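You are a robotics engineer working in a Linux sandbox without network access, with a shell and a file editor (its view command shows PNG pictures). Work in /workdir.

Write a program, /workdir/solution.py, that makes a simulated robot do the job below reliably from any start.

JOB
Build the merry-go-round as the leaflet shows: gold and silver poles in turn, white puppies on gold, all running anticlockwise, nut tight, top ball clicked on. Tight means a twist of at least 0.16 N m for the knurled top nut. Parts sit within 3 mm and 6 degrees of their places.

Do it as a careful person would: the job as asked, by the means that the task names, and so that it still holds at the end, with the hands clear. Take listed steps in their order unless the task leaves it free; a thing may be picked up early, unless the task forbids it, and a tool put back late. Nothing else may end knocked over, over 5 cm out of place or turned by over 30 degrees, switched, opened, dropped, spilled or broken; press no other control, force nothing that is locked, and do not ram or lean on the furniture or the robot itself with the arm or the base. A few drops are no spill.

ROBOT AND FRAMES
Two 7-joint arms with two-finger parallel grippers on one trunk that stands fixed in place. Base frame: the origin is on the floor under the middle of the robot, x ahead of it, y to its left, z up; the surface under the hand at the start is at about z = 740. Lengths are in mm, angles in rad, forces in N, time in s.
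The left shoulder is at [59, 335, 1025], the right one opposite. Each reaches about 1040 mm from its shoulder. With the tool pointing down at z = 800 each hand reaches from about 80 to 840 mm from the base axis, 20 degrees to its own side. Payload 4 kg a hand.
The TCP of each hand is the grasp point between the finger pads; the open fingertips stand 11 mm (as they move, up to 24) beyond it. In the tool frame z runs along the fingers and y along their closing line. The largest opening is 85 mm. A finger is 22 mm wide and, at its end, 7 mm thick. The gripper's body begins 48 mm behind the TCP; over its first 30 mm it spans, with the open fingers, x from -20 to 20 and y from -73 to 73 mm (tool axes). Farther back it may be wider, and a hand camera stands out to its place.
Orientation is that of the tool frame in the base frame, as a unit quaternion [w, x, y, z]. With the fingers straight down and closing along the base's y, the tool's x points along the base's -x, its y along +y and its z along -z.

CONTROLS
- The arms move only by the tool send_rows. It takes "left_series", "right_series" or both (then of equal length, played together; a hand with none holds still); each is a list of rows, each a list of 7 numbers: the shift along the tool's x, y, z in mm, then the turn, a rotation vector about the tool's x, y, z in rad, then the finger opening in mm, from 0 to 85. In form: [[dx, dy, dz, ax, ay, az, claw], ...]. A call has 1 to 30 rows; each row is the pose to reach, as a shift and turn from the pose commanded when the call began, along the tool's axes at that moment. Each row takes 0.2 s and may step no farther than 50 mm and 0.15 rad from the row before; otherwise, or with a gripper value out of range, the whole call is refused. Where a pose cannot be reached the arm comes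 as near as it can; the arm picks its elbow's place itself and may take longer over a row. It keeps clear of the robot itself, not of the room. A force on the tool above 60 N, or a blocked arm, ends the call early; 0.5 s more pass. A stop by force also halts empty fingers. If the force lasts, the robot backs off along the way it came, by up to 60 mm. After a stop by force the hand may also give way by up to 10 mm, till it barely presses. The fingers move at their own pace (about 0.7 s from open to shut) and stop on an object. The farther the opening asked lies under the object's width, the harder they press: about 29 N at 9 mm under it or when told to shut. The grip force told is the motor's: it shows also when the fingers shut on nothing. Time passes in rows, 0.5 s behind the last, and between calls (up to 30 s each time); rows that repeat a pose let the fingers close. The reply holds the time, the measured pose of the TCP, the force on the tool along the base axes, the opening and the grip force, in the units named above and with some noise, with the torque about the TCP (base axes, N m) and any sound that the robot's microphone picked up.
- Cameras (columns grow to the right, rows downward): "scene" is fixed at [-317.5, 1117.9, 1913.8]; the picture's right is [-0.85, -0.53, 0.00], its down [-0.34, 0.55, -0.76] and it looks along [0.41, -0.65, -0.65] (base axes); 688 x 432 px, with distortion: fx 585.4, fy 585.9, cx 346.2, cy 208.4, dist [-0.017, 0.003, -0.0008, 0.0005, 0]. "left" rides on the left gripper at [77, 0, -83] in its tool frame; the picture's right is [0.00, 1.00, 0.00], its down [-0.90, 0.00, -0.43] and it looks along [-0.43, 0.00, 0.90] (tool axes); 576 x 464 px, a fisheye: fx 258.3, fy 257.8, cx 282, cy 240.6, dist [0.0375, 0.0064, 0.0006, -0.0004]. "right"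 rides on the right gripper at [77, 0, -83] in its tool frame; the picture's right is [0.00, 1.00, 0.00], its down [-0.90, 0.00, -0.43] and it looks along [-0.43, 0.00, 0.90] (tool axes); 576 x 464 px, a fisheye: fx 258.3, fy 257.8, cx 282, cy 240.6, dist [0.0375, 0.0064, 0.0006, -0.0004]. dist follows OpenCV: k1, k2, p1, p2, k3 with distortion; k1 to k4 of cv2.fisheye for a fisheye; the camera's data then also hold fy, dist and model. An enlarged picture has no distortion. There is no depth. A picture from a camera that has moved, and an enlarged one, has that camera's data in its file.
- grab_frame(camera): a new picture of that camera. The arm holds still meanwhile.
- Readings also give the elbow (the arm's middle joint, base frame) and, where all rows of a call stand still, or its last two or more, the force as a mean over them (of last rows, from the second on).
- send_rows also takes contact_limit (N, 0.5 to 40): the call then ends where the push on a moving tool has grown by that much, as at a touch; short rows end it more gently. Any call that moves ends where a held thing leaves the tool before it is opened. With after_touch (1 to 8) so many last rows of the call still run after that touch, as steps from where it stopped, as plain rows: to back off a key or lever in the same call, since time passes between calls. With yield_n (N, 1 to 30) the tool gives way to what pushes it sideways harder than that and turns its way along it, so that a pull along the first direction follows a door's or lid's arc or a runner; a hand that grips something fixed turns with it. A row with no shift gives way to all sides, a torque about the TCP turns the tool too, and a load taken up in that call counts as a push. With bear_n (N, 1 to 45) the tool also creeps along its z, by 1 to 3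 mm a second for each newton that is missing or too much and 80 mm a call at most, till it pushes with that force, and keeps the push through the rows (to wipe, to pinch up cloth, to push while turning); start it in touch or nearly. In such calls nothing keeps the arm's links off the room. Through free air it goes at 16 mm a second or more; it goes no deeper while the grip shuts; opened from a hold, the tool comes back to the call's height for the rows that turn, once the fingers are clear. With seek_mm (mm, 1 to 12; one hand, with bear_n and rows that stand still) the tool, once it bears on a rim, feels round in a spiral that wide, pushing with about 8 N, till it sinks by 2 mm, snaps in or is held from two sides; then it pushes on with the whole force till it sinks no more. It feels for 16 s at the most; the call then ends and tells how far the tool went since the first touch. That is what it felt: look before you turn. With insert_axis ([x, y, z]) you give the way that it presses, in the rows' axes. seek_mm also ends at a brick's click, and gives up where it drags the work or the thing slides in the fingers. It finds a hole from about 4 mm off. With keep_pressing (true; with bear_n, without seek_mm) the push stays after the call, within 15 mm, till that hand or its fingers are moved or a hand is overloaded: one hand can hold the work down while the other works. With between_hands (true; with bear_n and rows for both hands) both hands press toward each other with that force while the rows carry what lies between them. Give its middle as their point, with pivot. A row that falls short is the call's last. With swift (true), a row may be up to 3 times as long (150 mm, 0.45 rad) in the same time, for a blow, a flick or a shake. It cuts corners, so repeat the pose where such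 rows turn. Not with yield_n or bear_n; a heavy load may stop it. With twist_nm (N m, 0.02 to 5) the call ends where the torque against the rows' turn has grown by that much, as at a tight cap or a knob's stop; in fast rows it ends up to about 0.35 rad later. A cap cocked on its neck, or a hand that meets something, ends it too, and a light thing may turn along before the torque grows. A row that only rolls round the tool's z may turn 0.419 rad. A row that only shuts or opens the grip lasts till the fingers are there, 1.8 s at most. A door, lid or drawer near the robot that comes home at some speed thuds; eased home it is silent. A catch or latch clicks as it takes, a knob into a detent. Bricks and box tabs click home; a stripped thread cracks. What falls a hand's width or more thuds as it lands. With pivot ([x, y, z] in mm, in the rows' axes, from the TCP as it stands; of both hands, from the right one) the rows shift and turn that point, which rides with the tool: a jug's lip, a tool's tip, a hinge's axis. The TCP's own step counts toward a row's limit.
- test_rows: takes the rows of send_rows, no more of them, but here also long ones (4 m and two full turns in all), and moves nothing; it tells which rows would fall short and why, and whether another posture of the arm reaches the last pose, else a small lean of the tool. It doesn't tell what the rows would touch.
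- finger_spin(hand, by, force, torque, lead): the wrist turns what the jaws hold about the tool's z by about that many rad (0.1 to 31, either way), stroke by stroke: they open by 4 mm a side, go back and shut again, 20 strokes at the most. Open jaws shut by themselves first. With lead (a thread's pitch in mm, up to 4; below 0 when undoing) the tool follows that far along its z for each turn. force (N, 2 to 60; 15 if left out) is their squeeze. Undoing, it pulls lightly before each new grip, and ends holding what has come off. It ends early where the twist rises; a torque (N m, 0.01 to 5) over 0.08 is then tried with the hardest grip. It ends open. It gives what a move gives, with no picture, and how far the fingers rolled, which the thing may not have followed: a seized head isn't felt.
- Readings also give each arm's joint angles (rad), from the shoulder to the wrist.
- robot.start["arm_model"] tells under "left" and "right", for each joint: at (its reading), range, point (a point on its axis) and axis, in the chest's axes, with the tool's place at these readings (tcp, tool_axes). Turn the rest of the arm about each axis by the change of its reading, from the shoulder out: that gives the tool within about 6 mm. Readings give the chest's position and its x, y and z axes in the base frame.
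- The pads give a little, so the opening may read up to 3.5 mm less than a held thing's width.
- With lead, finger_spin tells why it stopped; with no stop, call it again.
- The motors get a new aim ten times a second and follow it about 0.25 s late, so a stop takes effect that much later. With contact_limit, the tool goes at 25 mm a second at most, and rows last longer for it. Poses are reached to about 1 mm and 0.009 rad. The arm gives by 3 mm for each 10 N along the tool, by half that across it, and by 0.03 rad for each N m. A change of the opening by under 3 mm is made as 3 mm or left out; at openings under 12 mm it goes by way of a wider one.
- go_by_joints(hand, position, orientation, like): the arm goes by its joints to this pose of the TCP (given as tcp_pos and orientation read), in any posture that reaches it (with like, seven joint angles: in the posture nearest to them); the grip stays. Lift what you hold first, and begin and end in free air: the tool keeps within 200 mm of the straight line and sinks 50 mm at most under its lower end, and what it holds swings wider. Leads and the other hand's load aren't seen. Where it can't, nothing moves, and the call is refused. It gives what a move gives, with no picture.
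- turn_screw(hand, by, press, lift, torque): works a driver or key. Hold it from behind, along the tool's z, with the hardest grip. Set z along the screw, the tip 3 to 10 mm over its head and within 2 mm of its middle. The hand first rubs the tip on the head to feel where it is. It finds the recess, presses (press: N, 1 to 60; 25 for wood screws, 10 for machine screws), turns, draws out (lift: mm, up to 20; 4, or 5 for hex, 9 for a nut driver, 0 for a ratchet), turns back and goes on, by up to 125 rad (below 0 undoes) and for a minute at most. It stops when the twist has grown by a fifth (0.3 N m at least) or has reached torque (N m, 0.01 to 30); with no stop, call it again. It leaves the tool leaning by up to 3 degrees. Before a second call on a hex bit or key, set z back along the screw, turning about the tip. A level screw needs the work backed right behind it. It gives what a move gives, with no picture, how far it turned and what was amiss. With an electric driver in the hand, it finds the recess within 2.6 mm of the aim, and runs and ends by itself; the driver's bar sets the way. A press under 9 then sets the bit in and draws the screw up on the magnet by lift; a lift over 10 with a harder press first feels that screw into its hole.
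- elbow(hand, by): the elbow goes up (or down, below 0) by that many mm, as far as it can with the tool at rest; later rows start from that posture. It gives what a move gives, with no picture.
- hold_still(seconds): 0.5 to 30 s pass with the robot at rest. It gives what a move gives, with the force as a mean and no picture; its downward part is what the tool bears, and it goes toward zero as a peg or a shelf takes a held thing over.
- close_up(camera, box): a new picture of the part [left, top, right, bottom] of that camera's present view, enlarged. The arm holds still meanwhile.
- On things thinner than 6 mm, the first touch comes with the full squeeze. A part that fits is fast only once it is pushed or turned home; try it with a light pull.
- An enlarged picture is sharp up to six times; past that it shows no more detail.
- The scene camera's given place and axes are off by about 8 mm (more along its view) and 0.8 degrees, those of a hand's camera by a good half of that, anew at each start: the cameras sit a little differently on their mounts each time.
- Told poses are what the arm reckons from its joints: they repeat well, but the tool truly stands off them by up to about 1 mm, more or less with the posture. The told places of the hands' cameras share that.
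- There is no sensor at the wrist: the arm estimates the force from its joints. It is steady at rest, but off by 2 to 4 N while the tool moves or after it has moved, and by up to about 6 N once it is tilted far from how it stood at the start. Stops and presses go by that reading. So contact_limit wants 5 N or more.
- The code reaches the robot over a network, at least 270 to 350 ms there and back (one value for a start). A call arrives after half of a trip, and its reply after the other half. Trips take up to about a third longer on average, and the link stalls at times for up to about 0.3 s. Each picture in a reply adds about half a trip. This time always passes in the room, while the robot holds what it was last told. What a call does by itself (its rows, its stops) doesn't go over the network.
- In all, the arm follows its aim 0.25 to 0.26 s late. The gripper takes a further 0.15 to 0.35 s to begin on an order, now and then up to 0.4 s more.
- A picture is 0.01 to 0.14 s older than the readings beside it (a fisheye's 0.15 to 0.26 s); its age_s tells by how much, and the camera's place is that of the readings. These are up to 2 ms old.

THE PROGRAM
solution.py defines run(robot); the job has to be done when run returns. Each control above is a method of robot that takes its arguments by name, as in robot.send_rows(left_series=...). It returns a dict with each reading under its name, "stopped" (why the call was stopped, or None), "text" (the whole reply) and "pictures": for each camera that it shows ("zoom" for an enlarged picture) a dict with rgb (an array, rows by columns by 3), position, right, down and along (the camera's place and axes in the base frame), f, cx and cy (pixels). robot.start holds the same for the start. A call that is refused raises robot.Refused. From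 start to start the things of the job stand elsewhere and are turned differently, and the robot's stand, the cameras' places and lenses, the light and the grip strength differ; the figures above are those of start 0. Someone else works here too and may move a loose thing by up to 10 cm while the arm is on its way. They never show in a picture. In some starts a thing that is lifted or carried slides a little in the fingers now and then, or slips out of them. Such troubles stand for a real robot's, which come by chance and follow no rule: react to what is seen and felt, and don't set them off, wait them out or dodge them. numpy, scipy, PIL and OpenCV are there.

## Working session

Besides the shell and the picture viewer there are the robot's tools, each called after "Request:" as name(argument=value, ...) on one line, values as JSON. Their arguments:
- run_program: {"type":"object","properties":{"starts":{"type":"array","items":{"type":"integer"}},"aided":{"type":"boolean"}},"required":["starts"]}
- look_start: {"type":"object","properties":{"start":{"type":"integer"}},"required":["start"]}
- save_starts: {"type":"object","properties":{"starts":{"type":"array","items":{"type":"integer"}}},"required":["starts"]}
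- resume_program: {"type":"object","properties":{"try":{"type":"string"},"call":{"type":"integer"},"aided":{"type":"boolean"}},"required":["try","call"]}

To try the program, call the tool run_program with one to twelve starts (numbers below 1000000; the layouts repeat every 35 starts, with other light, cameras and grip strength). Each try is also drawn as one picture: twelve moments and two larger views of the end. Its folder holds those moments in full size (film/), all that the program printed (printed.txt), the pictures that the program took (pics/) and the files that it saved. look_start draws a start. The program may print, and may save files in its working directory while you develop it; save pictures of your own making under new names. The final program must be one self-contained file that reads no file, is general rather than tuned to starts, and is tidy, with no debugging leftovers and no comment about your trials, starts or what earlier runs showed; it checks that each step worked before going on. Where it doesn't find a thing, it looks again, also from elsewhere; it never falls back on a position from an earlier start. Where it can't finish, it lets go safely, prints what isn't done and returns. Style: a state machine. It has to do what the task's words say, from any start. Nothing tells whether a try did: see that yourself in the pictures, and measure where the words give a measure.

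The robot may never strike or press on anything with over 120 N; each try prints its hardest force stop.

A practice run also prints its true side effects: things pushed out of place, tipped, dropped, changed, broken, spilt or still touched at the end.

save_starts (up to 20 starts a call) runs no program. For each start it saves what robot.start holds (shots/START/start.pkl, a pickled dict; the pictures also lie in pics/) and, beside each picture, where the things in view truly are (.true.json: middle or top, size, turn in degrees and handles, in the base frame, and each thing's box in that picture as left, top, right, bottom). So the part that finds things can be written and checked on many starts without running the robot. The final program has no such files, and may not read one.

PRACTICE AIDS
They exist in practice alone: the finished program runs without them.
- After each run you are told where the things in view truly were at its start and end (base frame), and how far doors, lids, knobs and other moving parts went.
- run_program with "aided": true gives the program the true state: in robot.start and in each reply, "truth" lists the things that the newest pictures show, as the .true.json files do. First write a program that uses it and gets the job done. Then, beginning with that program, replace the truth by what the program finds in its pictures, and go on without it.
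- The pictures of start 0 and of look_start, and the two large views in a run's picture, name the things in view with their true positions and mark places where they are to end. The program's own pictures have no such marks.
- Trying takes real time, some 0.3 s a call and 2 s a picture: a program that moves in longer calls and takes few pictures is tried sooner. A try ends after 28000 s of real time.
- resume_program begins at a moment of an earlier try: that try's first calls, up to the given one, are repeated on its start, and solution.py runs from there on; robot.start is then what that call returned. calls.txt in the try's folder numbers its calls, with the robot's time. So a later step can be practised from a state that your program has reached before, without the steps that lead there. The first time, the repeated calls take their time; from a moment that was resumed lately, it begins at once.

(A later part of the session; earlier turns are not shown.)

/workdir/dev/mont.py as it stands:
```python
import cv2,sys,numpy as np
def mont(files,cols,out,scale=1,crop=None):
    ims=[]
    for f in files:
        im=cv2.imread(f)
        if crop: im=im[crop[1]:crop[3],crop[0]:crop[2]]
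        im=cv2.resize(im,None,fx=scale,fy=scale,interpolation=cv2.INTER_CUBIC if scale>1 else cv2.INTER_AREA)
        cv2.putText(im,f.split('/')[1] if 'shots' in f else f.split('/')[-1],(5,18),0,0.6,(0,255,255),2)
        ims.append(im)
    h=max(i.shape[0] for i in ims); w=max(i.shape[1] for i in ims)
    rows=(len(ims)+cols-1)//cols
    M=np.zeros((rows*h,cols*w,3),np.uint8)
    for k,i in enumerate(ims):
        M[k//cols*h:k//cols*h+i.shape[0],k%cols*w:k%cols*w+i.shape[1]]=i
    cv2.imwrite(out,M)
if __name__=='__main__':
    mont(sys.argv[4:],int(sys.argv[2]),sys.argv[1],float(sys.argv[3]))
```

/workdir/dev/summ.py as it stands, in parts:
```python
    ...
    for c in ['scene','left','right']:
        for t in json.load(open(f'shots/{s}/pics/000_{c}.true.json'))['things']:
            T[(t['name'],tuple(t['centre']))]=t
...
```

View /workdir/dev/m1.png

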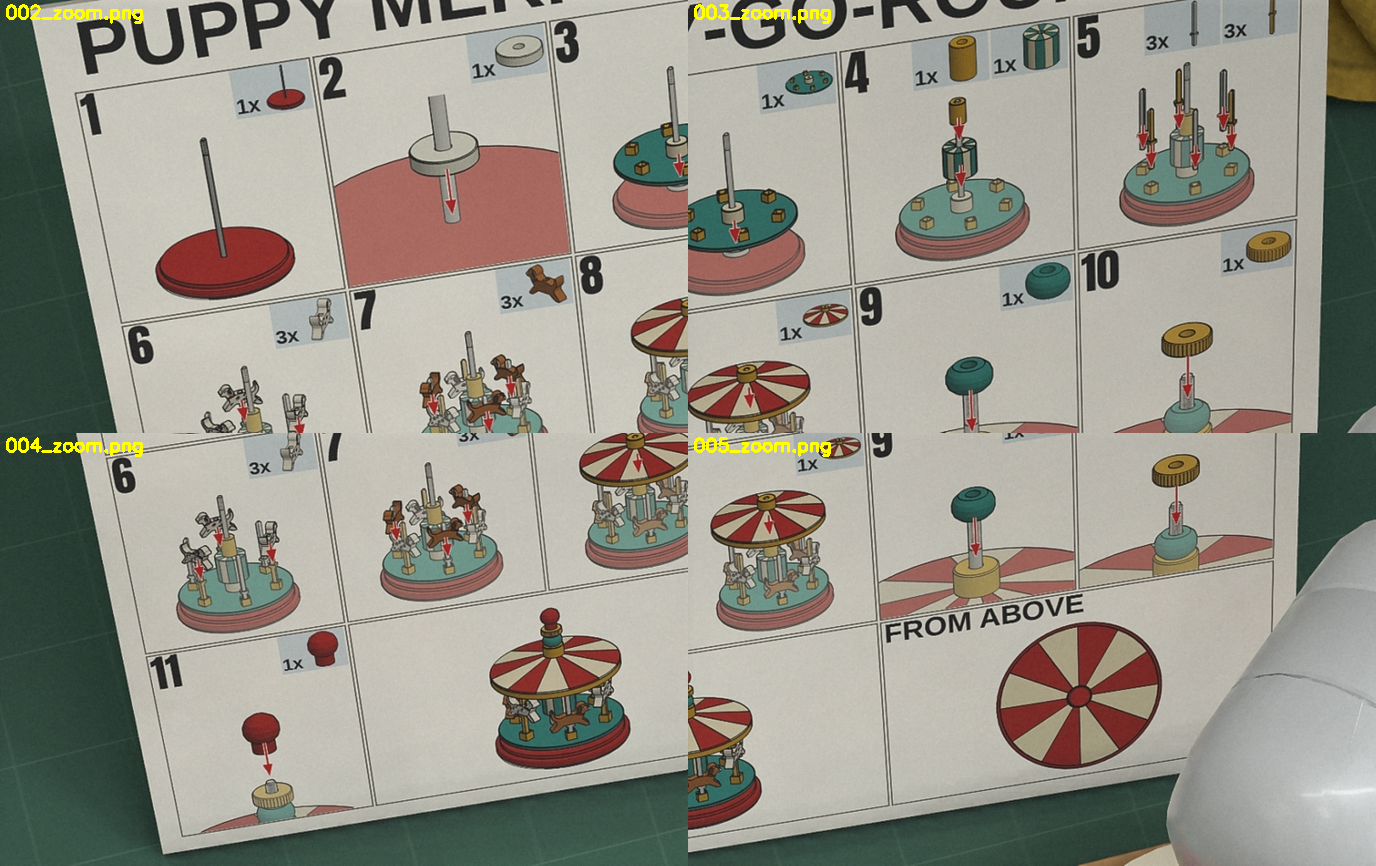

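View /workdir/dev/m2.png

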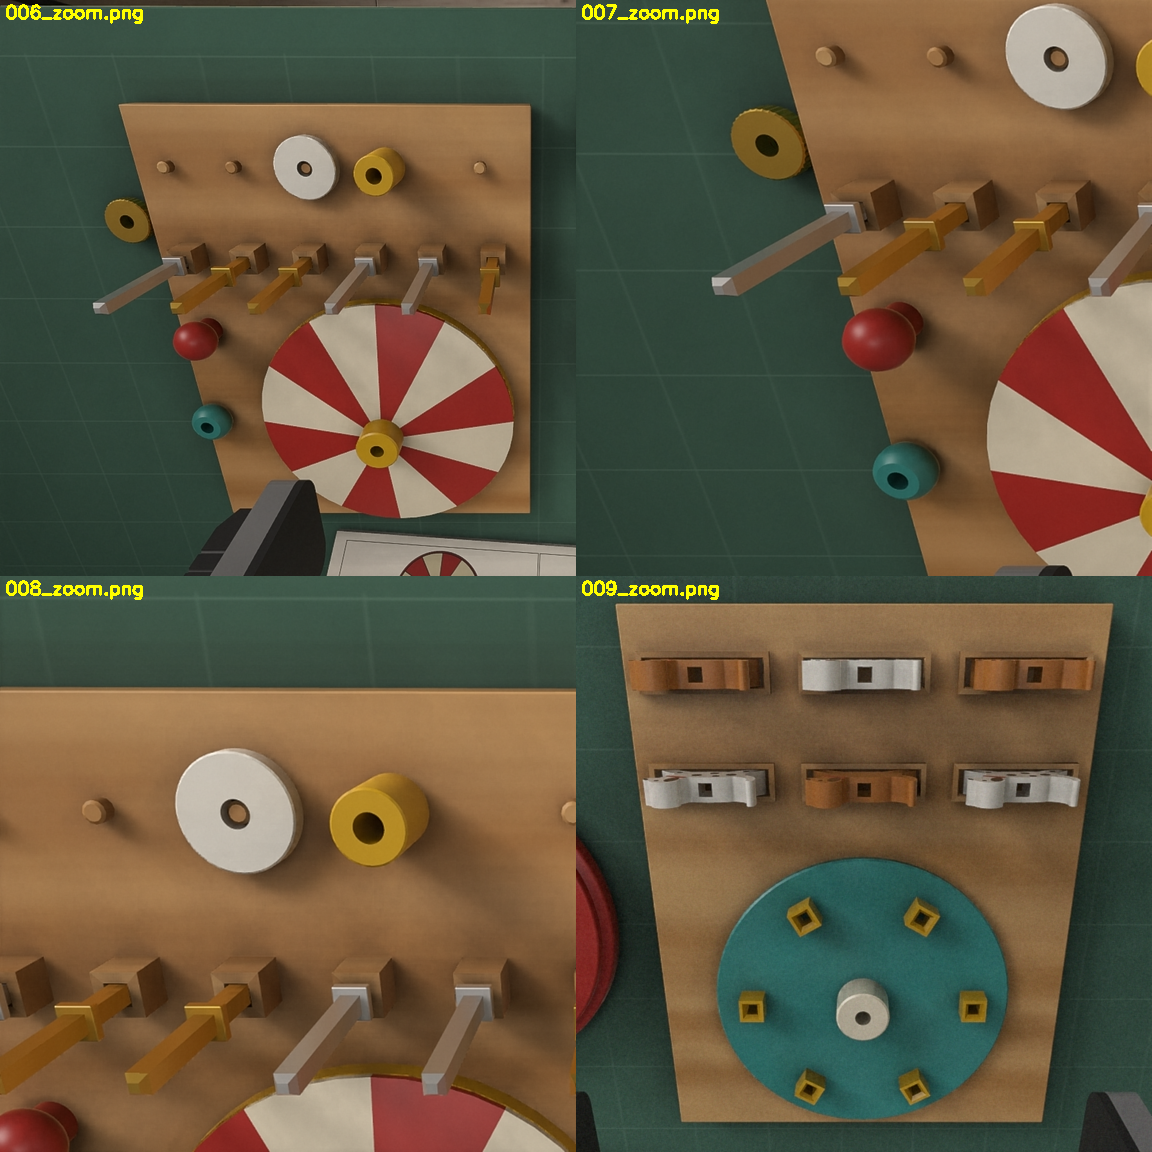

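```bash
cd /workdir; cat > dev/lib0.py <<'E'
import numpy as np, cv2, pickle, time
from scipy.spatial.transform import Rotation as Rot
def q2R(q): return Rot.from_quat([q[1],q[2],q[3],q[0]]).as_matrix()
def R2q(R):
    q=Rot.from_matrix(R).as_quat(); return [float(q[3]),float(q[0]),float(q[1]),float(q[2])]
def rz(a): return Rot.from_euler('z',a).as_matrix()
def ry(a): return Rot.from_euler('y',a).as_matrix()
def rx(a): return Rot.from_euler('x',a).as_matrix()
DOWN=np.diag([-1.,1,-1])
def toolR(yaw,tilt=0):
    """yaw 0: camera toward robot (-x). tilt>0: tool tip swings toward its +x side (camera rises)"""
    return rz(np.radians(yaw))@DOWN@ry(np.radians(tilt))
class H:
    def __init__(s,robot,name,st):
        s.robot=robot; s.n=name; s.st=st; s.claw=85
    @property
    def p(s): return np.array(s.st[s.n+'_tcp_pos'])
    @property
    def R(s): return q2R(s.st[s.n+'_orientation'])
    def upd(s,r):
        for k,v in r.items(): s.st[k]=v
        return r
    def rows(s,p,R,step=45,astep=0.14,claw=None):
        if claw is not None: s.claw=claw
        d=s.R.T@(np.array(p)-s.p); w=Rot.from_matrix(s.R.T@R).as_rotvec()
        n=max(1,int(np.ceil(max(np.linalg.norm(d)/step,np.linalg.norm(w)/astep))))
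        return [[*(d*k/n),*(w*k/n),s.claw] for k in range(1,n+1)]
    def go(s,p,R=None,step=45,astep=0.14,claw=None,hold=0,**kw):
        if R is None: R=s.R
        rows=s.rows(p,R,step,astep,claw)
        rows=[[float(x) for x in r] for r in rows]
        if len(rows)+hold>30:
            s.upd(s.robot.send_rows(**{s.n+'_series':rows[:25]},**kw))
            return s.go(p,R,step,astep,claw,hold,**kw)
        rows+= [rows[-1]]*hold
        return s.upd(s.robot.send_rows(**{s.n+'_series':rows},**kw))
    def grab(s):
        r=s.robot.grab_frame(camera=s.n); s.upd(r); return r['pictures'][s.n]
    def zoom(s,box):
        r=s.robot.close_up(camera=s.n,box=[int(round(b)) for b in box]); s.upd(r); return r['pictures']['zoom']
def project(pic,P):
    P=np.atleast_2d(np.asarray(P,float))
    C=(P-pic['position'])@np.array([pic['right'],pic['down'],pic['along']]).T
    f=pic['f']; fy=pic.get('fy',f)
    if pic.get('model')=='fisheye':
        r=np.hypot(C[:,0],C[:,1]); th=np.arctan2(r,C[:,2]); k=pic['dist']; t2=th*th
        td=th*(1+t2*(k[0]+t2*(k[1]+t2*(k[2]+t2*k[3])))); s=td/np.maximum(r,1e-9)
        return np.c_[pic['cx']+f*s*C[:,0],pic['cy']+fy*s*C[:,1]]
    x=C[:,0]/C[:,2]; y=C[:,1]/C[:,2]
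    if pic.get('model')=='radial':
        k=pic['dist']; r2=x*x+y*y; g=1+r2*(k[0]+r2*(k[1]+r2*k[4]))
        x,y=x*g+2*k[2]*x*y+k[3]*(r2+2*x*x),y*g+k[2]*(r2+2*y*y)+2*k[3]*x*y
    return np.c_[pic['cx']+f*x,pic['cy']+fy*y]
def things(st,name): return [np.array(t['centre']) for t in st['truth'] if name in t['name']]
E
cat > solution.py <<'E'
import sys; sys.path.insert(0,'/workdir/dev')
from lib0 import *
def run(robot):
    st=dict(robot.start); R=H(robot,'right',st); L=H(robot,'left',st)
    base=things(st,'base')[0]; tt=things(st,'turntable')[0]; drum=things(st,'drum')[0]
    poles=np.array(things(st,'pole')); pups=np.array(things(st,'puppy'))
    t0=time.time()
    r=R.go([poles[:,0].mean(),poles[:,1].mean()-30,1000],toolR(0)); print(r['text'],r['pictures'].keys(), time.time()-t0)
    p=R.grab(); print(st['text'], time.time()-t0)
    def zo(h,P,half):
        p=h.grab(); u=project(p,P)[0]
        print('zoom',P,u,h.p,p['position'],h.R.T@(p['position']-h.p))
        return h.zoom([u[0]-half,u[1]-half,u[0]+half,u[1]+half])
    # side views
    R.go([base[0]-40,base[1]-120,1050],toolR(0))
    R.go([base[0]-10,base[1],1000],toolR(0))
    zo(R,[base[0],base[1],945],48)
    R.go([base[0]-100,base[1],1000],toolR(0,-30))
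    R.go([base[0]-70,base[1],930],toolR(0,-45))
    zo(R,[base[0],base[1],935],48)
    zo(R,[base[0],base[1],935],120)
    R.go([base[0]-120,base[1]-100,1000],toolR(0))
    R.go([drum[0],drum[1],900],toolR(0))
    zo(R,drum,60)
    R.go([drum[0]+20,drum[1],1000],toolR(0))
    R.go([drum[0]+20,drum[1]-150,1000],toolR(0))
    L.go([pups[:,0].mean(),pups[:,1].mean(),1000],toolR(0))
    L.go([pups[:,0].min(),pups[:,1].mean(),850],toolR(0))
    zo(L,[pups[:,0].min(),pups[:,1].mean(),780],60)
    L.go([pups[:,0].min()-10,pups[:,1].mean(),860],toolR(0,-30))
    zo(L,[pups[:,0].min(),pups[:,1].mean(),780],60)
    zo(L,[tt[0],tt[1],780],90)
    print(time.time()-t0)
E
```

```text
(no output)
```

Request:
run_program(starts=[1], aided=true)

```text
start 1: the program ran to its end; ended at 29 s after 27 calls; force stops 0; side effects: none; picture: runs/004_start1/film.png
truly, at the start (base frame, mm): round red base middle [557.0, 13.0, 847.0], turned -6.0 degrees; white bearing ring middle [419.0, -254.0, 762.0], turned -90.0 degrees; teal turntable middle [600.0, 249.0, 772.0], turned -90.0 degrees; gold pole middle [473.0, -145.0, 806.0], turned -90.0 degrees; white wooden puppy middle [474.0, 326.0, 777.0], turned -90.0 degrees; silver pole middle [473.0, -183.0, 806.0], turned -90.0 degrees; brown wooden puppy middle [474.0, 248.0, 777.0], turned -90.0 degrees; gold pole middle [473.0, -259.0, 806.0], turned -90.0 degrees; white wooden puppy middle [474.0, 170.0, 777.0], turned -90.0 degrees; silver pole middle [473.0, -221.0, 806.0], turned -90.0 degrees; brown wooden puppy middle [422.0, 326.0, 777.0], turned -90.0 degrees; gold pole middle [473.0, -297.0, 806.0], turned -90.0 degrees; white wooden puppy middle [422.0, 248.0, 777.0], turned -90.0 degrees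; silver pole middle [473.0, -335.0, 806.0], turned -90.0 degrees; brown wooden puppy middle [422.0, 170.0, 777.0], turned -90.0 degrees; striped drum middle [401.0, -64.0, 763.0], turned 5.0 degrees
truly, at the end (base frame, mm): round red base middle [638.0, -10.0, 847.0], turned -6.0 degrees; white bearing ring middle [419.0, -254.0, 762.0], turned -90.0 degrees; teal turntable middle [600.0, 249.0, 772.0], turned -90.0 degrees; gold pole middle [473.0, -145.0, 806.0], turned -90.0 degrees; white wooden puppy middle [474.0, 326.0, 777.0], turned -90.0 degrees; silver pole middle [473.0, -183.0, 806.0], turned -90.0 degrees; brown wooden puppy middle [474.0, 248.0, 777.0], turned -90.0 degrees; gold pole middle [473.0, -259.0, 806.0], turned -90.0 degrees; white wooden puppy middle [474.0, 170.0, 777.0], turned -90.0 degrees; silver pole middle [473.0, -221.0, 806.0], turned -90.0 degrees; brown wooden puppy middle [422.0, 326.0, 777.0], turned -90.0 degrees; gold pole middle [473.0, -297.0, 806.0], turned -90.0 degrees; white wooden puppy middle [422.0, 248.0, 777.0], turned -90.0 degrees; silver pole middle [473.0, -335.0, 806.0], turned -90.0 degrees; brown wooden puppy middle [422.0, 170.0, 777.0], turned -90.0 degrees; striped drum middle [401.0, -64.0, 763.0], turned 5.0 degrees
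t: 1.7
left_tcp_pos: [486.8, 241.1, 1046.8]
left_orientation: [0.0, 0.0, 1.0, -0.001]
left_contact_force: [0.1, 0.4, -0.1]
left_wrist_torque: [-0.05, 0.02, -0.01]
left_width: 85.1
left_grip_force: 0.0
left_joint angles: [-0.52, 0.593, -1.253, 1.454, 0.56, 1.492, 2.421]
left_elbow: [254.9, 452.9, 1376.9]
right_tcp_pos: [473.2, -270.0, 1000.1]
right_orientation: [0.0, 0.0, 1.0, 0.001]
right_contact_force: [-0.3, 1.8, 1.7]
right_wrist_torque: [-0.08, 0.1, -0.03]
right_width: 85.1
right_grip_force: 0.0
right_joint angles: [-0.284, 0.363, -0.586, 1.632, 0.209, 1.21, 2.794]
right_elbow: [198.9, -377.0, 1418.9]
right joints allow a turn about the tool's z of: [6.283, -1.222]
chest position: [0.1, -0.1, 1024.7]
chest axes: [[1.0, -0.0001, 0.0], [0.0001, 1.0, 0.0], [0.0, 0.0, 1.0]] dict_keys([]) 0.9206068515777588
taken 1.8051636219024658
zoom [np.float64(557.0), np.float64(13.0), 945] [284.37830582 272.02656338] [547.8  12.4 999.8] [ 469.9   11.4 1082. ] [ 78.06423938  -1.32847876 -82.0393788 ]
zoom [np.float64(557.0), np.float64(13.0), 935] [282.73052259 331.92030614] [487.1  13.  929. ] [373.3  11.6 932.2] [ 77.95701229  -0.66234808 -82.97533085]
zoom [np.float64(557.0), np.float64(13.0), 935] [282.78593602 331.77973583] [487.1  13.  929. ] [373.4  11.6 932.3] [ 77.81559633  -0.66350217 -82.97489219]
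zoom [401. -64. 763.] [283.08297584 213.31775373] [401.5 -64.5 900.1] [323.9 -64.4 982. ] [ 77.76276774  -0.53801306 -81.74376121]
zoom [np.float64(422.0), np.float64(248.0), 780] [282.71117914 244.07716258] [421.9 248.2 850.2] [347.2 247.3 933.5] [ 75.19845091  -0.9        -82.85030465]
zoom [np.float64(422.0), np.float64(248.0), 780] [282.29511261 196.63484917] [411.5 248.4 860.1] [305.3 246.9 894.1] [ 75.10355326  -1.13841341 -82.43088197]
zoom [np.float64(600.0), np.float64(249.0), 780] [282.73602535 301.18222925] [411.5 248.4 860.1] [305.3 247.  894.1] [ 75.1037081   -1.03841521 -82.43030221]
24.281198501586914
```

```bash
cd /workdir; ls runs/004_start1/pics/*.png; cat runs/004_start1/calls.txt; python3 dev/mont.py dev/m1.png 3 1 runs/004_start1/pics/*_zoom.png
```

```text
runs/004_start1/pics/000_left.png
runs/004_start1/pics/000_right.png
runs/004_start1/pics/000_scene.png
runs/004_start1/pics/002_right.png
runs/004_start1/pics/006_right.png
runs/004_start1/pics/007_zoom.png
runs/004_start1/pics/010_right.png
runs/004_start1/pics/012_zoom.png
runs/004_start1/pics/013_right.png
runs/004_start1/pics/014_zoom.png
runs/004_start1/pics/018_right.png
runs/004_start1/pics/019_zoom.png
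runs/004_start1/pics/025_left.png
runs/004_start1/pics/026_zoom.png
runs/004_start1/pics/029_left.png
runs/004_start1/pics/030_zoom.png
runs/004_start1/pics/031_left.png
runs/004_start1/pics/032_zoom.png
1 1.7 s send_rows
2 2.0 s grab_frame
3 3.9 s send_rows
4 5.3 s send_rows
5 5.6 s grab_frame
6 6.2 s close_up
7 8.3 s send_rows
8 9.9 s send_rows
9 10.3 s grab_frame
10 10.8 s close_up
11 11.4 s grab_frame
12 11.9 s close_up
13 14.4 s send_rows
14 15.9 s send_rows
15 16.2 s grab_frame
16 16.7 s close_up
17 18.3 s send_rows
18 20.1 s send_rows
19 21.3 s send_rows
20 23.1 s send_rows
21 23.5 s grab_frame
22 24.0 s close_up
23 26.6 s send_rows
24 26.9 s grab_frame
25 27.4 s close_up
26 27.9 s grab_frame
27 28.4 s close_up
```

View /workdir/dev/m1.png

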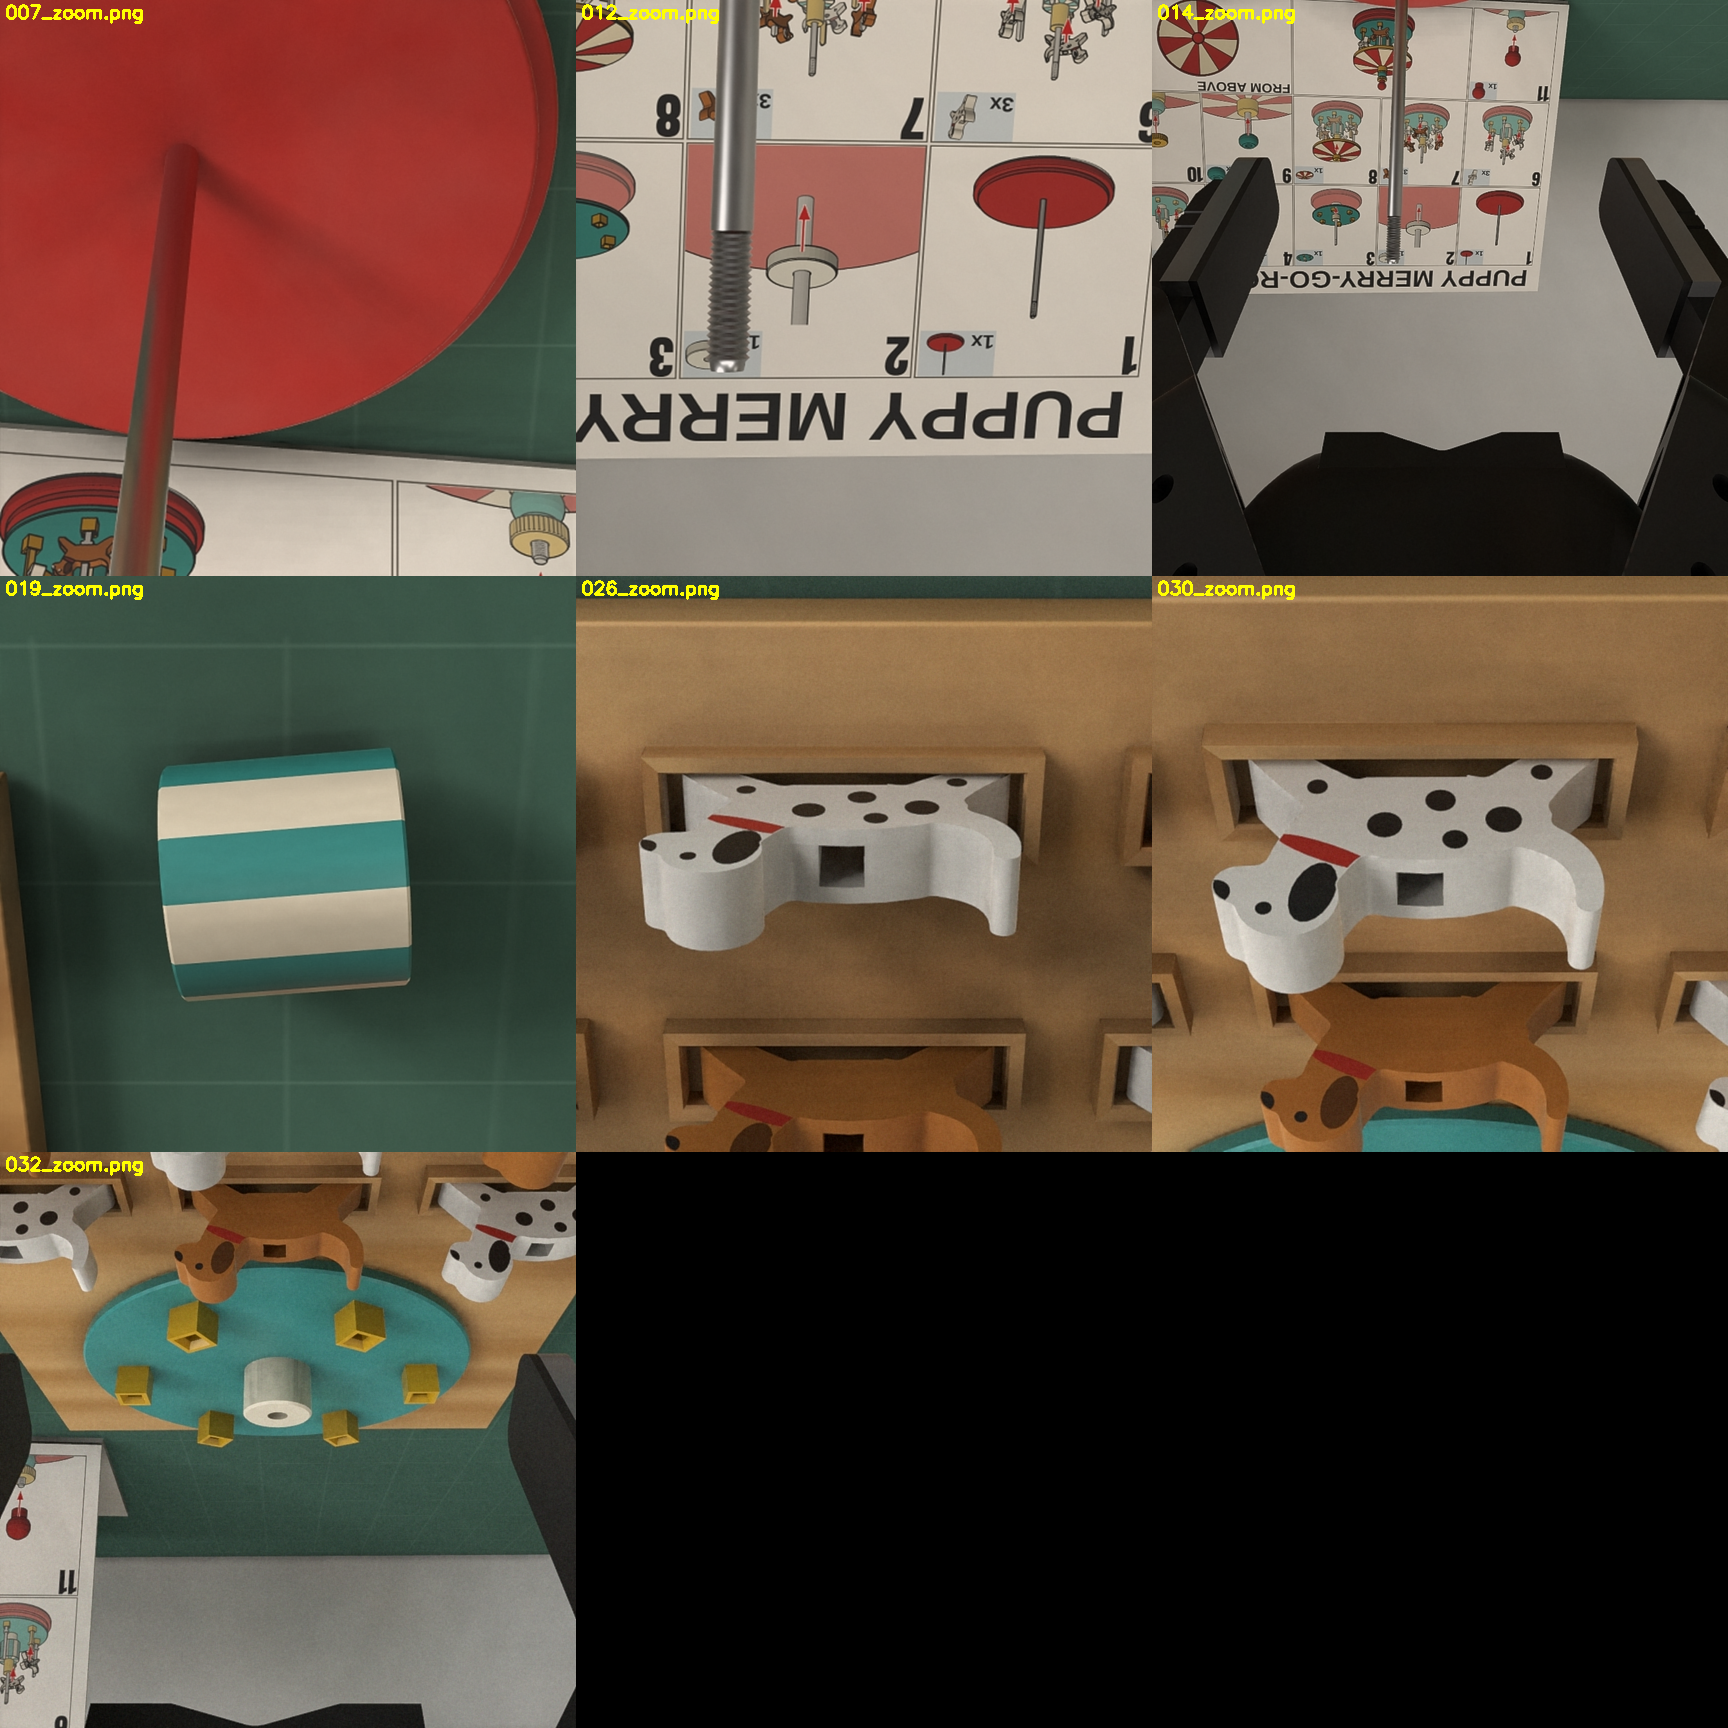

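View /workdir/runs/004_start1/film.png

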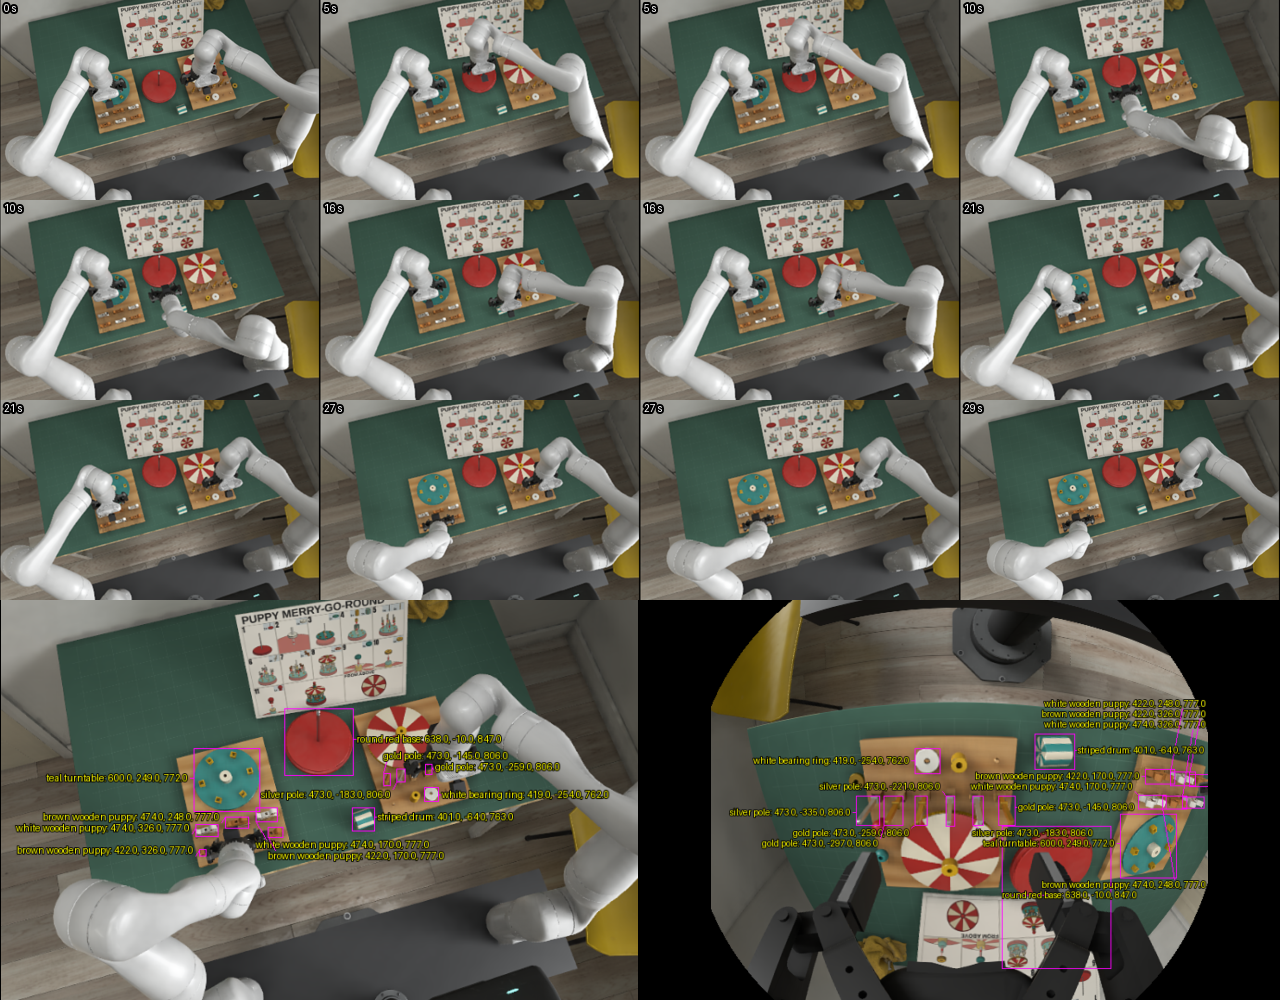

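```bash
cd /workdir; cat > dev/ortho0.py <<'E'
import sys; sys.path.insert(0,'dev')
from lib0 import *
import json
def ortho(pic,x0,x1,y0,y1,z,res):
    xs=np.arange(x1,x0,-res); ys=np.arange(y1,y0,-res)
    X,Y=np.meshgrid(xs,ys,indexing='ij')
    u=project(pic,np.c_[X.ravel(),Y.ravel(),np.full(X.size,z)]).reshape(*X.shape,2).astype(np.float32)
    return cv2.remap(pic['rgb'],u[...,0],u[...,1],cv2.INTER_CUBIC)
ims=[]
for s in range(35):
    d=pickle.load(open(f'shots/{s}/start.pkl','rb'))
    T=[t for c in ['scene','left','right'] for t in json.load(open(f'shots/{s}/pics/000_{c}.true.json'))['things']]
    P=np.array([t['centre'] for t in T if 'pole' in t['name']]); c=(P.max(0)+P.min(0))/2
    o=[]
    for h in ('left','right'):
        p=d['pictures'][h]; R=q2R(d[h+'_orientation'])
        o.append((np.round(R.T@(p['position']-d[h+'_tcp_pos']),1),np.round(R.T@p['along'],3),p['f'],p['cx'],p['cy']))
    print(s,c[:2],d['left_tcp_pos'],d['right_tcp_pos'],d['left_orientation'],d['right_orientation'],d['chest position'],o if s<8 else '',d['pictures']['right']['rgb'].shape)
    im=ortho(d['pictures']['right'],c[0]-170,c[0]+270,c[1]-260,c[1]+250,758,1.3)[...,::-1].copy()
    cv2.putText(im,str(s),(5,20),0,0.7,(0,255,255),2); ims.append(im)
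ims.append(ims[0]*0)
for k in range(2):
    cv2.imwrite(f'dev/m{k+1}.png',np.vstack([np.hstack(ims[k*20+r*5:k*20+r*5+5]) for r in range(4 if k==0 else 3)]))
E
python3 dev/ortho0.py
```

```text
0 [ 323. -240.] [407.8, 212.3, 1087.6] [518.1, -165.1, 1019.2] [0.001, 0.0, 1.0, 0.001] [0.001, -0.002, 1.0, 0.001] [-0.1, -0.0, 1024.9] [(array([ 78.2,   0.4, -83.5]), array([-0.429, -0.001,  0.903]), 258.3, 282.0, 240.6), (array([ 76.3,   0.8, -82. ]), array([-0.429, -0.   ,  0.903]), 258.3, 282.0, 240.6)] (464, 576, 3)
1 [ 473. -240.] [486.8, 241.2, 1046.7] [443.8, -121.0, 1044.6] [0.0, 0.0, 1.0, -0.001] [0.0, 0.0, 1.0, 0.0] [0.1, -0.1, 1024.7] [(array([ 75.3,  -0.8, -83.4]), array([-0.431,  0.002,  0.902]), 258.3, 282.0, 240.6), (array([ 77.8,  -0.7, -81.8]), array([-0.43 ,  0.001,  0.903]), 258.3, 282.0, 240.6)] (464, 576, 3)
2 [ 423. -290.] [442.5, 125.6, 1053.3] [411.4, -204.7, 1077.6] [0.0, -0.001, 1.0, 0.0] [0.0, -0.001, 1.0, 0.0] [-0.0, 0.1, 1024.8] [(array([ 75.5,  -0.9, -83.2]), array([-0.43 , -0.001,  0.903]), 258.3, 282.0, 240.6), (array([ 78. ,  -0.8, -81.8]), array([-0.431,  0.001,  0.903]), 258.3, 282.0, 240.6)] (464, 576, 3)
3 [ 373. -340.] [451.1, 88.3, 1065.1] [472.9, -268.9, 1049.5] [0.0, 0.0, 1.0, 0.0] [0.001, 0.0, 1.0, 0.001] [0.0, -0.0, 1024.7] [(array([ 75.9,  -1.5, -83.3]), array([-0.43 ,  0.001,  0.903]), 258.3, 282.0, 240.6), (array([ 77.8,  -0.1, -82.6]), array([-0.43 , -0.   ,  0.903]), 258.3, 282.0, 240.6)] (464, 576, 3)
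4 [ 473. -240.] [531.3, 299.5, 998.2] [441.8, -127.9, 1082.8] [0.0, 0.0, 1.0, 0.0] [0.0, 0.0, 1.0, 0.0] [-0.2, -0.1, 1024.9] [(array([ 75.1,  -0.3, -83.4]), array([-0.43 ,  0.   ,  0.903]), 258.3, 282.0, 240.6), (array([ 77.1,  -1.1, -82.1]), array([-0.429, -0.   ,  0.903]), 258.3, 282.0, 240.6)] (464, 576, 3)
5 [ 423. -290.] [512.8, 179.7, 1008.1] [478.8, -257.4, 1076.3] [0.002, 0.0, 1.0, 0.001] [0.0, 0.0, 1.0, 0.0] [-0.0, -0.1, 1024.7] [(array([ 78.5,   0.6, -83.3]), array([-0.43 , -0.002,  0.903]), 258.3, 282.0, 240.6), (array([ 76.6,   1. , -81.9]), array([-0.43 , -0.001,  0.903]), 258.3, 282.0, 240.6)] (464, 576, 3)
6 [ 373. -190.] [518.4, 352.5, 996.4] [524.9, -140.7, 1015.5] [0.0, 0.0, 1.0, 0.0] [0.001, 0.0, 1.0, 0.0] [0.2, 0.0, 1024.8] [(array([ 77.1,   1.9, -83.6]), array([-0.43 , -0.001,  0.903]), 258.3, 282.0, 240.6), (array([ 75.3,  -0.1, -82.1]), array([-0.429, -0.001,  0.903]), 258.3, 282.0, 240.6)] (464, 576, 3)
7 [ 473. -190.] [498.3, 380.4, 1018.6] [532.9, -102.8, 1004.8] [0.0, 0.0, 1.0, 0.0] [0.0, -0.001, 1.0, 0.0] [-0.0, 0.1, 1024.8] [(array([ 77.4,  -1.1, -83.4]), array([-0.43 ,  0.001,  0.903]), 258.3, 282.0, 240.6), (array([ 77.4,   0.7, -82.4]), array([-0.431, -0.   ,  0.902]), 258.3, 282.0, 240.6)] (464, 576, 3)
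8 [ 423. -240.] [486.9, 241.0, 1061.0] [431.0, -160.5, 1094.5] [0.0, 0.0, 1.0, 0.0] [0.0, 0.0, 1.0, 0.002] [-0.1, -0.0, 1024.8]  (464, 576, 3)
9 [ 323. -290.] [503.7, 202.7, 1010.6] [501.4, -296.4, 992.6] [0.0, 0.0, 1.0, -0.001] [0.0, 0.0, 1.0, 0.0] [-0.0, 0.2, 1024.7]  (464, 576, 3)
10 [ 473. -290.] [499.0, 214.6, 993.5] [509.2, -188.8, 1037.3] [0.001, 0.0, 1.0, 0.0] [0.0, 0.0, 1.0, 0.0] [0.2, -0.1, 1024.9]  (464, 576, 3)
11 [ 373. -290.] [434.9, 149.6, 1092.5] [540.9, -317.2, 997.0] [0.0, 0.0, 1.0, 0.0] [0.001, -0.001, 1.0, 0.0] [0.1, -0.1, 1024.7]  (464, 576, 3)
12 [ 323. -190.] [436.2, 324.3, 1086.3] [455.5, -63.2, 1023.9] [0.001, 0.0, 1.0, 0.0] [0.0, 0.0, 1.0, 0.0] [0.0, 0.1, 1024.9]  (464, 576, 3)
13 [ 321. -188.] [501.5, 376.4, 1037.3] [375.2, -28.7, 1007.9] [0.001, 0.0, 1.0, 0.001] [0.001, -0.001, 1.0, 0.001] [0.3, -0.0, 1024.7]  (464, 576, 3)
14 [ 441.  -238.5] [412.8, 201.7, 1091.2] [439.3, -136.6, 1071.7] [-0.001, 0.0, 1.0, 0.0] [0.0, 0.0, 1.0, 0.0] [0.1, 0.1, 1024.7]  (464, 576, 3)
15 [ 473. -240.] [405.6, 217.0, 1095.8] [500.7, -211.3, 1045.0] [0.001, -0.002, 1.0, 0.0] [0.0, 0.0, 1.0, 0.001] [-0.0, -0.1, 1024.7]  (464, 576, 3)
16 [ 323. -240.] [469.6, 273.4, 1050.2] [522.2, -149.8, 1027.9] [0.001, -0.002, 1.0, 0.0] [0.0, -0.001, 1.0, 0.0] [0.0, 0.0, 1024.6]  (464, 576, 3)
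17 [ 473. -290.] [515.5, 172.8, 987.7] [473.5, -268.2, 1067.4] [0.0, -0.001, 1.0, 0.0] [0.0, 0.001, 1.0, 0.0] [0.1, 0.1, 1024.8]  (464, 576, 3)
18 [ 473. -190.] [504.9, 371.3, 1036.1] [453.2, -77.6, 1056.0] [0.0, 0.0, 1.0, 0.001] [0.0, -0.001, 1.0, 0.0] [0.2, -0.1, 1024.9]  (464, 576, 3)
19 [ 423. -340.] [531.1, 115.5, 1026.9] [406.8, -212.8, 1086.6] [0.001, -0.001, 1.0, 0.0] [0.0, -0.001, 1.0, 0.0] [-0.1, 0.1, 1024.8]  (464, 576, 3)
20 [ 423. -290.] [438.3, 139.1, 1089.0] [507.8, -194.0, 1048.6] [0.0, 0.0, 1.0, 0.001] [0.001, -0.001, 1.0, -0.001] [0.1, 0.0, 1024.8]  (464, 576, 3)
21 [ 323. -240.] [474.7, 264.2, 1050.6] [494.0, -226.1, 1028.6] [0.0, -0.001, 1.0, 0.001] [0.0, 0.0, 1.0, 0.0] [-0.1, -0.1, 1024.7]  (464, 576, 3)
22 [ 423. -340.] [449.5, 96.1, 1071.9] [547.1, -307.6, 988.3] [0.0, 0.0, 1.0, 0.0] [0.002, 0.0, 1.0, 0.0] [-0.0, -0.2, 1024.8]  (464, 576, 3)
23 [ 373. -190.] [449.4, 305.2, 1031.6] [442.9, -122.8, 1089.2] [-0.001, -0.001, 1.0, -0.001] [0.0, 0.0, 1.0, 0.0] [0.0, 0.0, 1024.8]  (464, 576, 3)
24 [ 423. -290.] [493.1, 228.4, 1056.0] [499.5, -213.7, 1017.5] [0.0, 0.0, 1.0, 0.001] [0.001, -0.001, 1.0, -0.001] [-0.2, -0.0, 1024.9]  (464, 576, 3)
25 [ 373. -190.] [448.4, 307.7, 1071.2] [452.2, -81.5, 1040.6] [0.001, -0.001, 1.0, -0.001] [-0.001, -0.001, 1.0, 0.0] [-0.1, -0.3, 1024.8]  (464, 576, 3)
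26 [ 373. -140.] [486.4, 513.1, 999.4] [452.0, -84.3, 1050.2] [0.0, -0.001, 1.0, 0.0] [0.0, 0.0, 1.0, 0.001] [-0.3, 0.1, 1024.7]  (464, 576, 3)
27 [ 523. -240.] [470.8, 272.5, 1007.5] [416.0, -195.2, 1095.0] [0.0, -0.002, 1.0, 0.0] [0.0, -0.001, 1.0, 0.0] [-0.0, 0.1, 1024.7]  (464, 576, 3)
28 [ 476.  -237.5] [494.2, 226.7, 1066.2] [495.5, -224.0, 1014.1] [0.001, 0.0, 1.0, 0.0] [0.001, 0.0, 1.0, 0.0] [0.2, 0.0, 1024.9]  (464, 576, 3)
29 [ 373. -190.] [475.8, 396.0, 1012.7] [533.7, -104.5, 998.7] [0.0, 0.001, 1.0, 0.001] [0.001, 0.0, 1.0, 0.0] [0.0, 0.2, 1025.0]  (464, 576, 3)
30 [ 473. -190.] [514.4, 291.8, 1039.3] [444.4, -120.3, 1067.3] [-0.001, -0.002, 1.0, 0.001] [0.0, -0.001, 1.0, 0.001] [-0.0, -0.0, 1024.8]  (464, 576, 3)
31 [ 473. -240.] [473.8, 266.0, 1032.9] [516.7, -168.9, 1031.0] [0.0, 0.0, 1.0, 0.0] [0.0, -0.001, 1.0, -0.001] [-0.0, -0.0, 1024.8]  (464, 576, 3)
32 [ 373. -140.] [461.5, 455.5, 1060.0] [376.5, -14.9, 1003.1] [0.001, 0.0, 1.0, 0.0] [0.001, 0.0, 1.0, 0.0] [-0.1, 0.1, 1025.0]  (464, 576, 3)
33 [ 373. -240.] [479.2, 256.4, 1076.4] [438.9, -137.6, 1047.9] [0.0, -0.001, 1.0, -0.002] [0.0, 0.0, 1.0, 0.0] [0.1, 0.1, 1024.9]  (464, 576, 3)
34 [ 376. -137.] [490.1, 392.4, 1028.4] [376.1, -12.8, 1067.1] [0.001, -0.001, 1.0, 0.002] [0.0, 0.0, 1.0, 0.0] [0.2, 0.1, 1024.9]  (464, 576, 3)
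```

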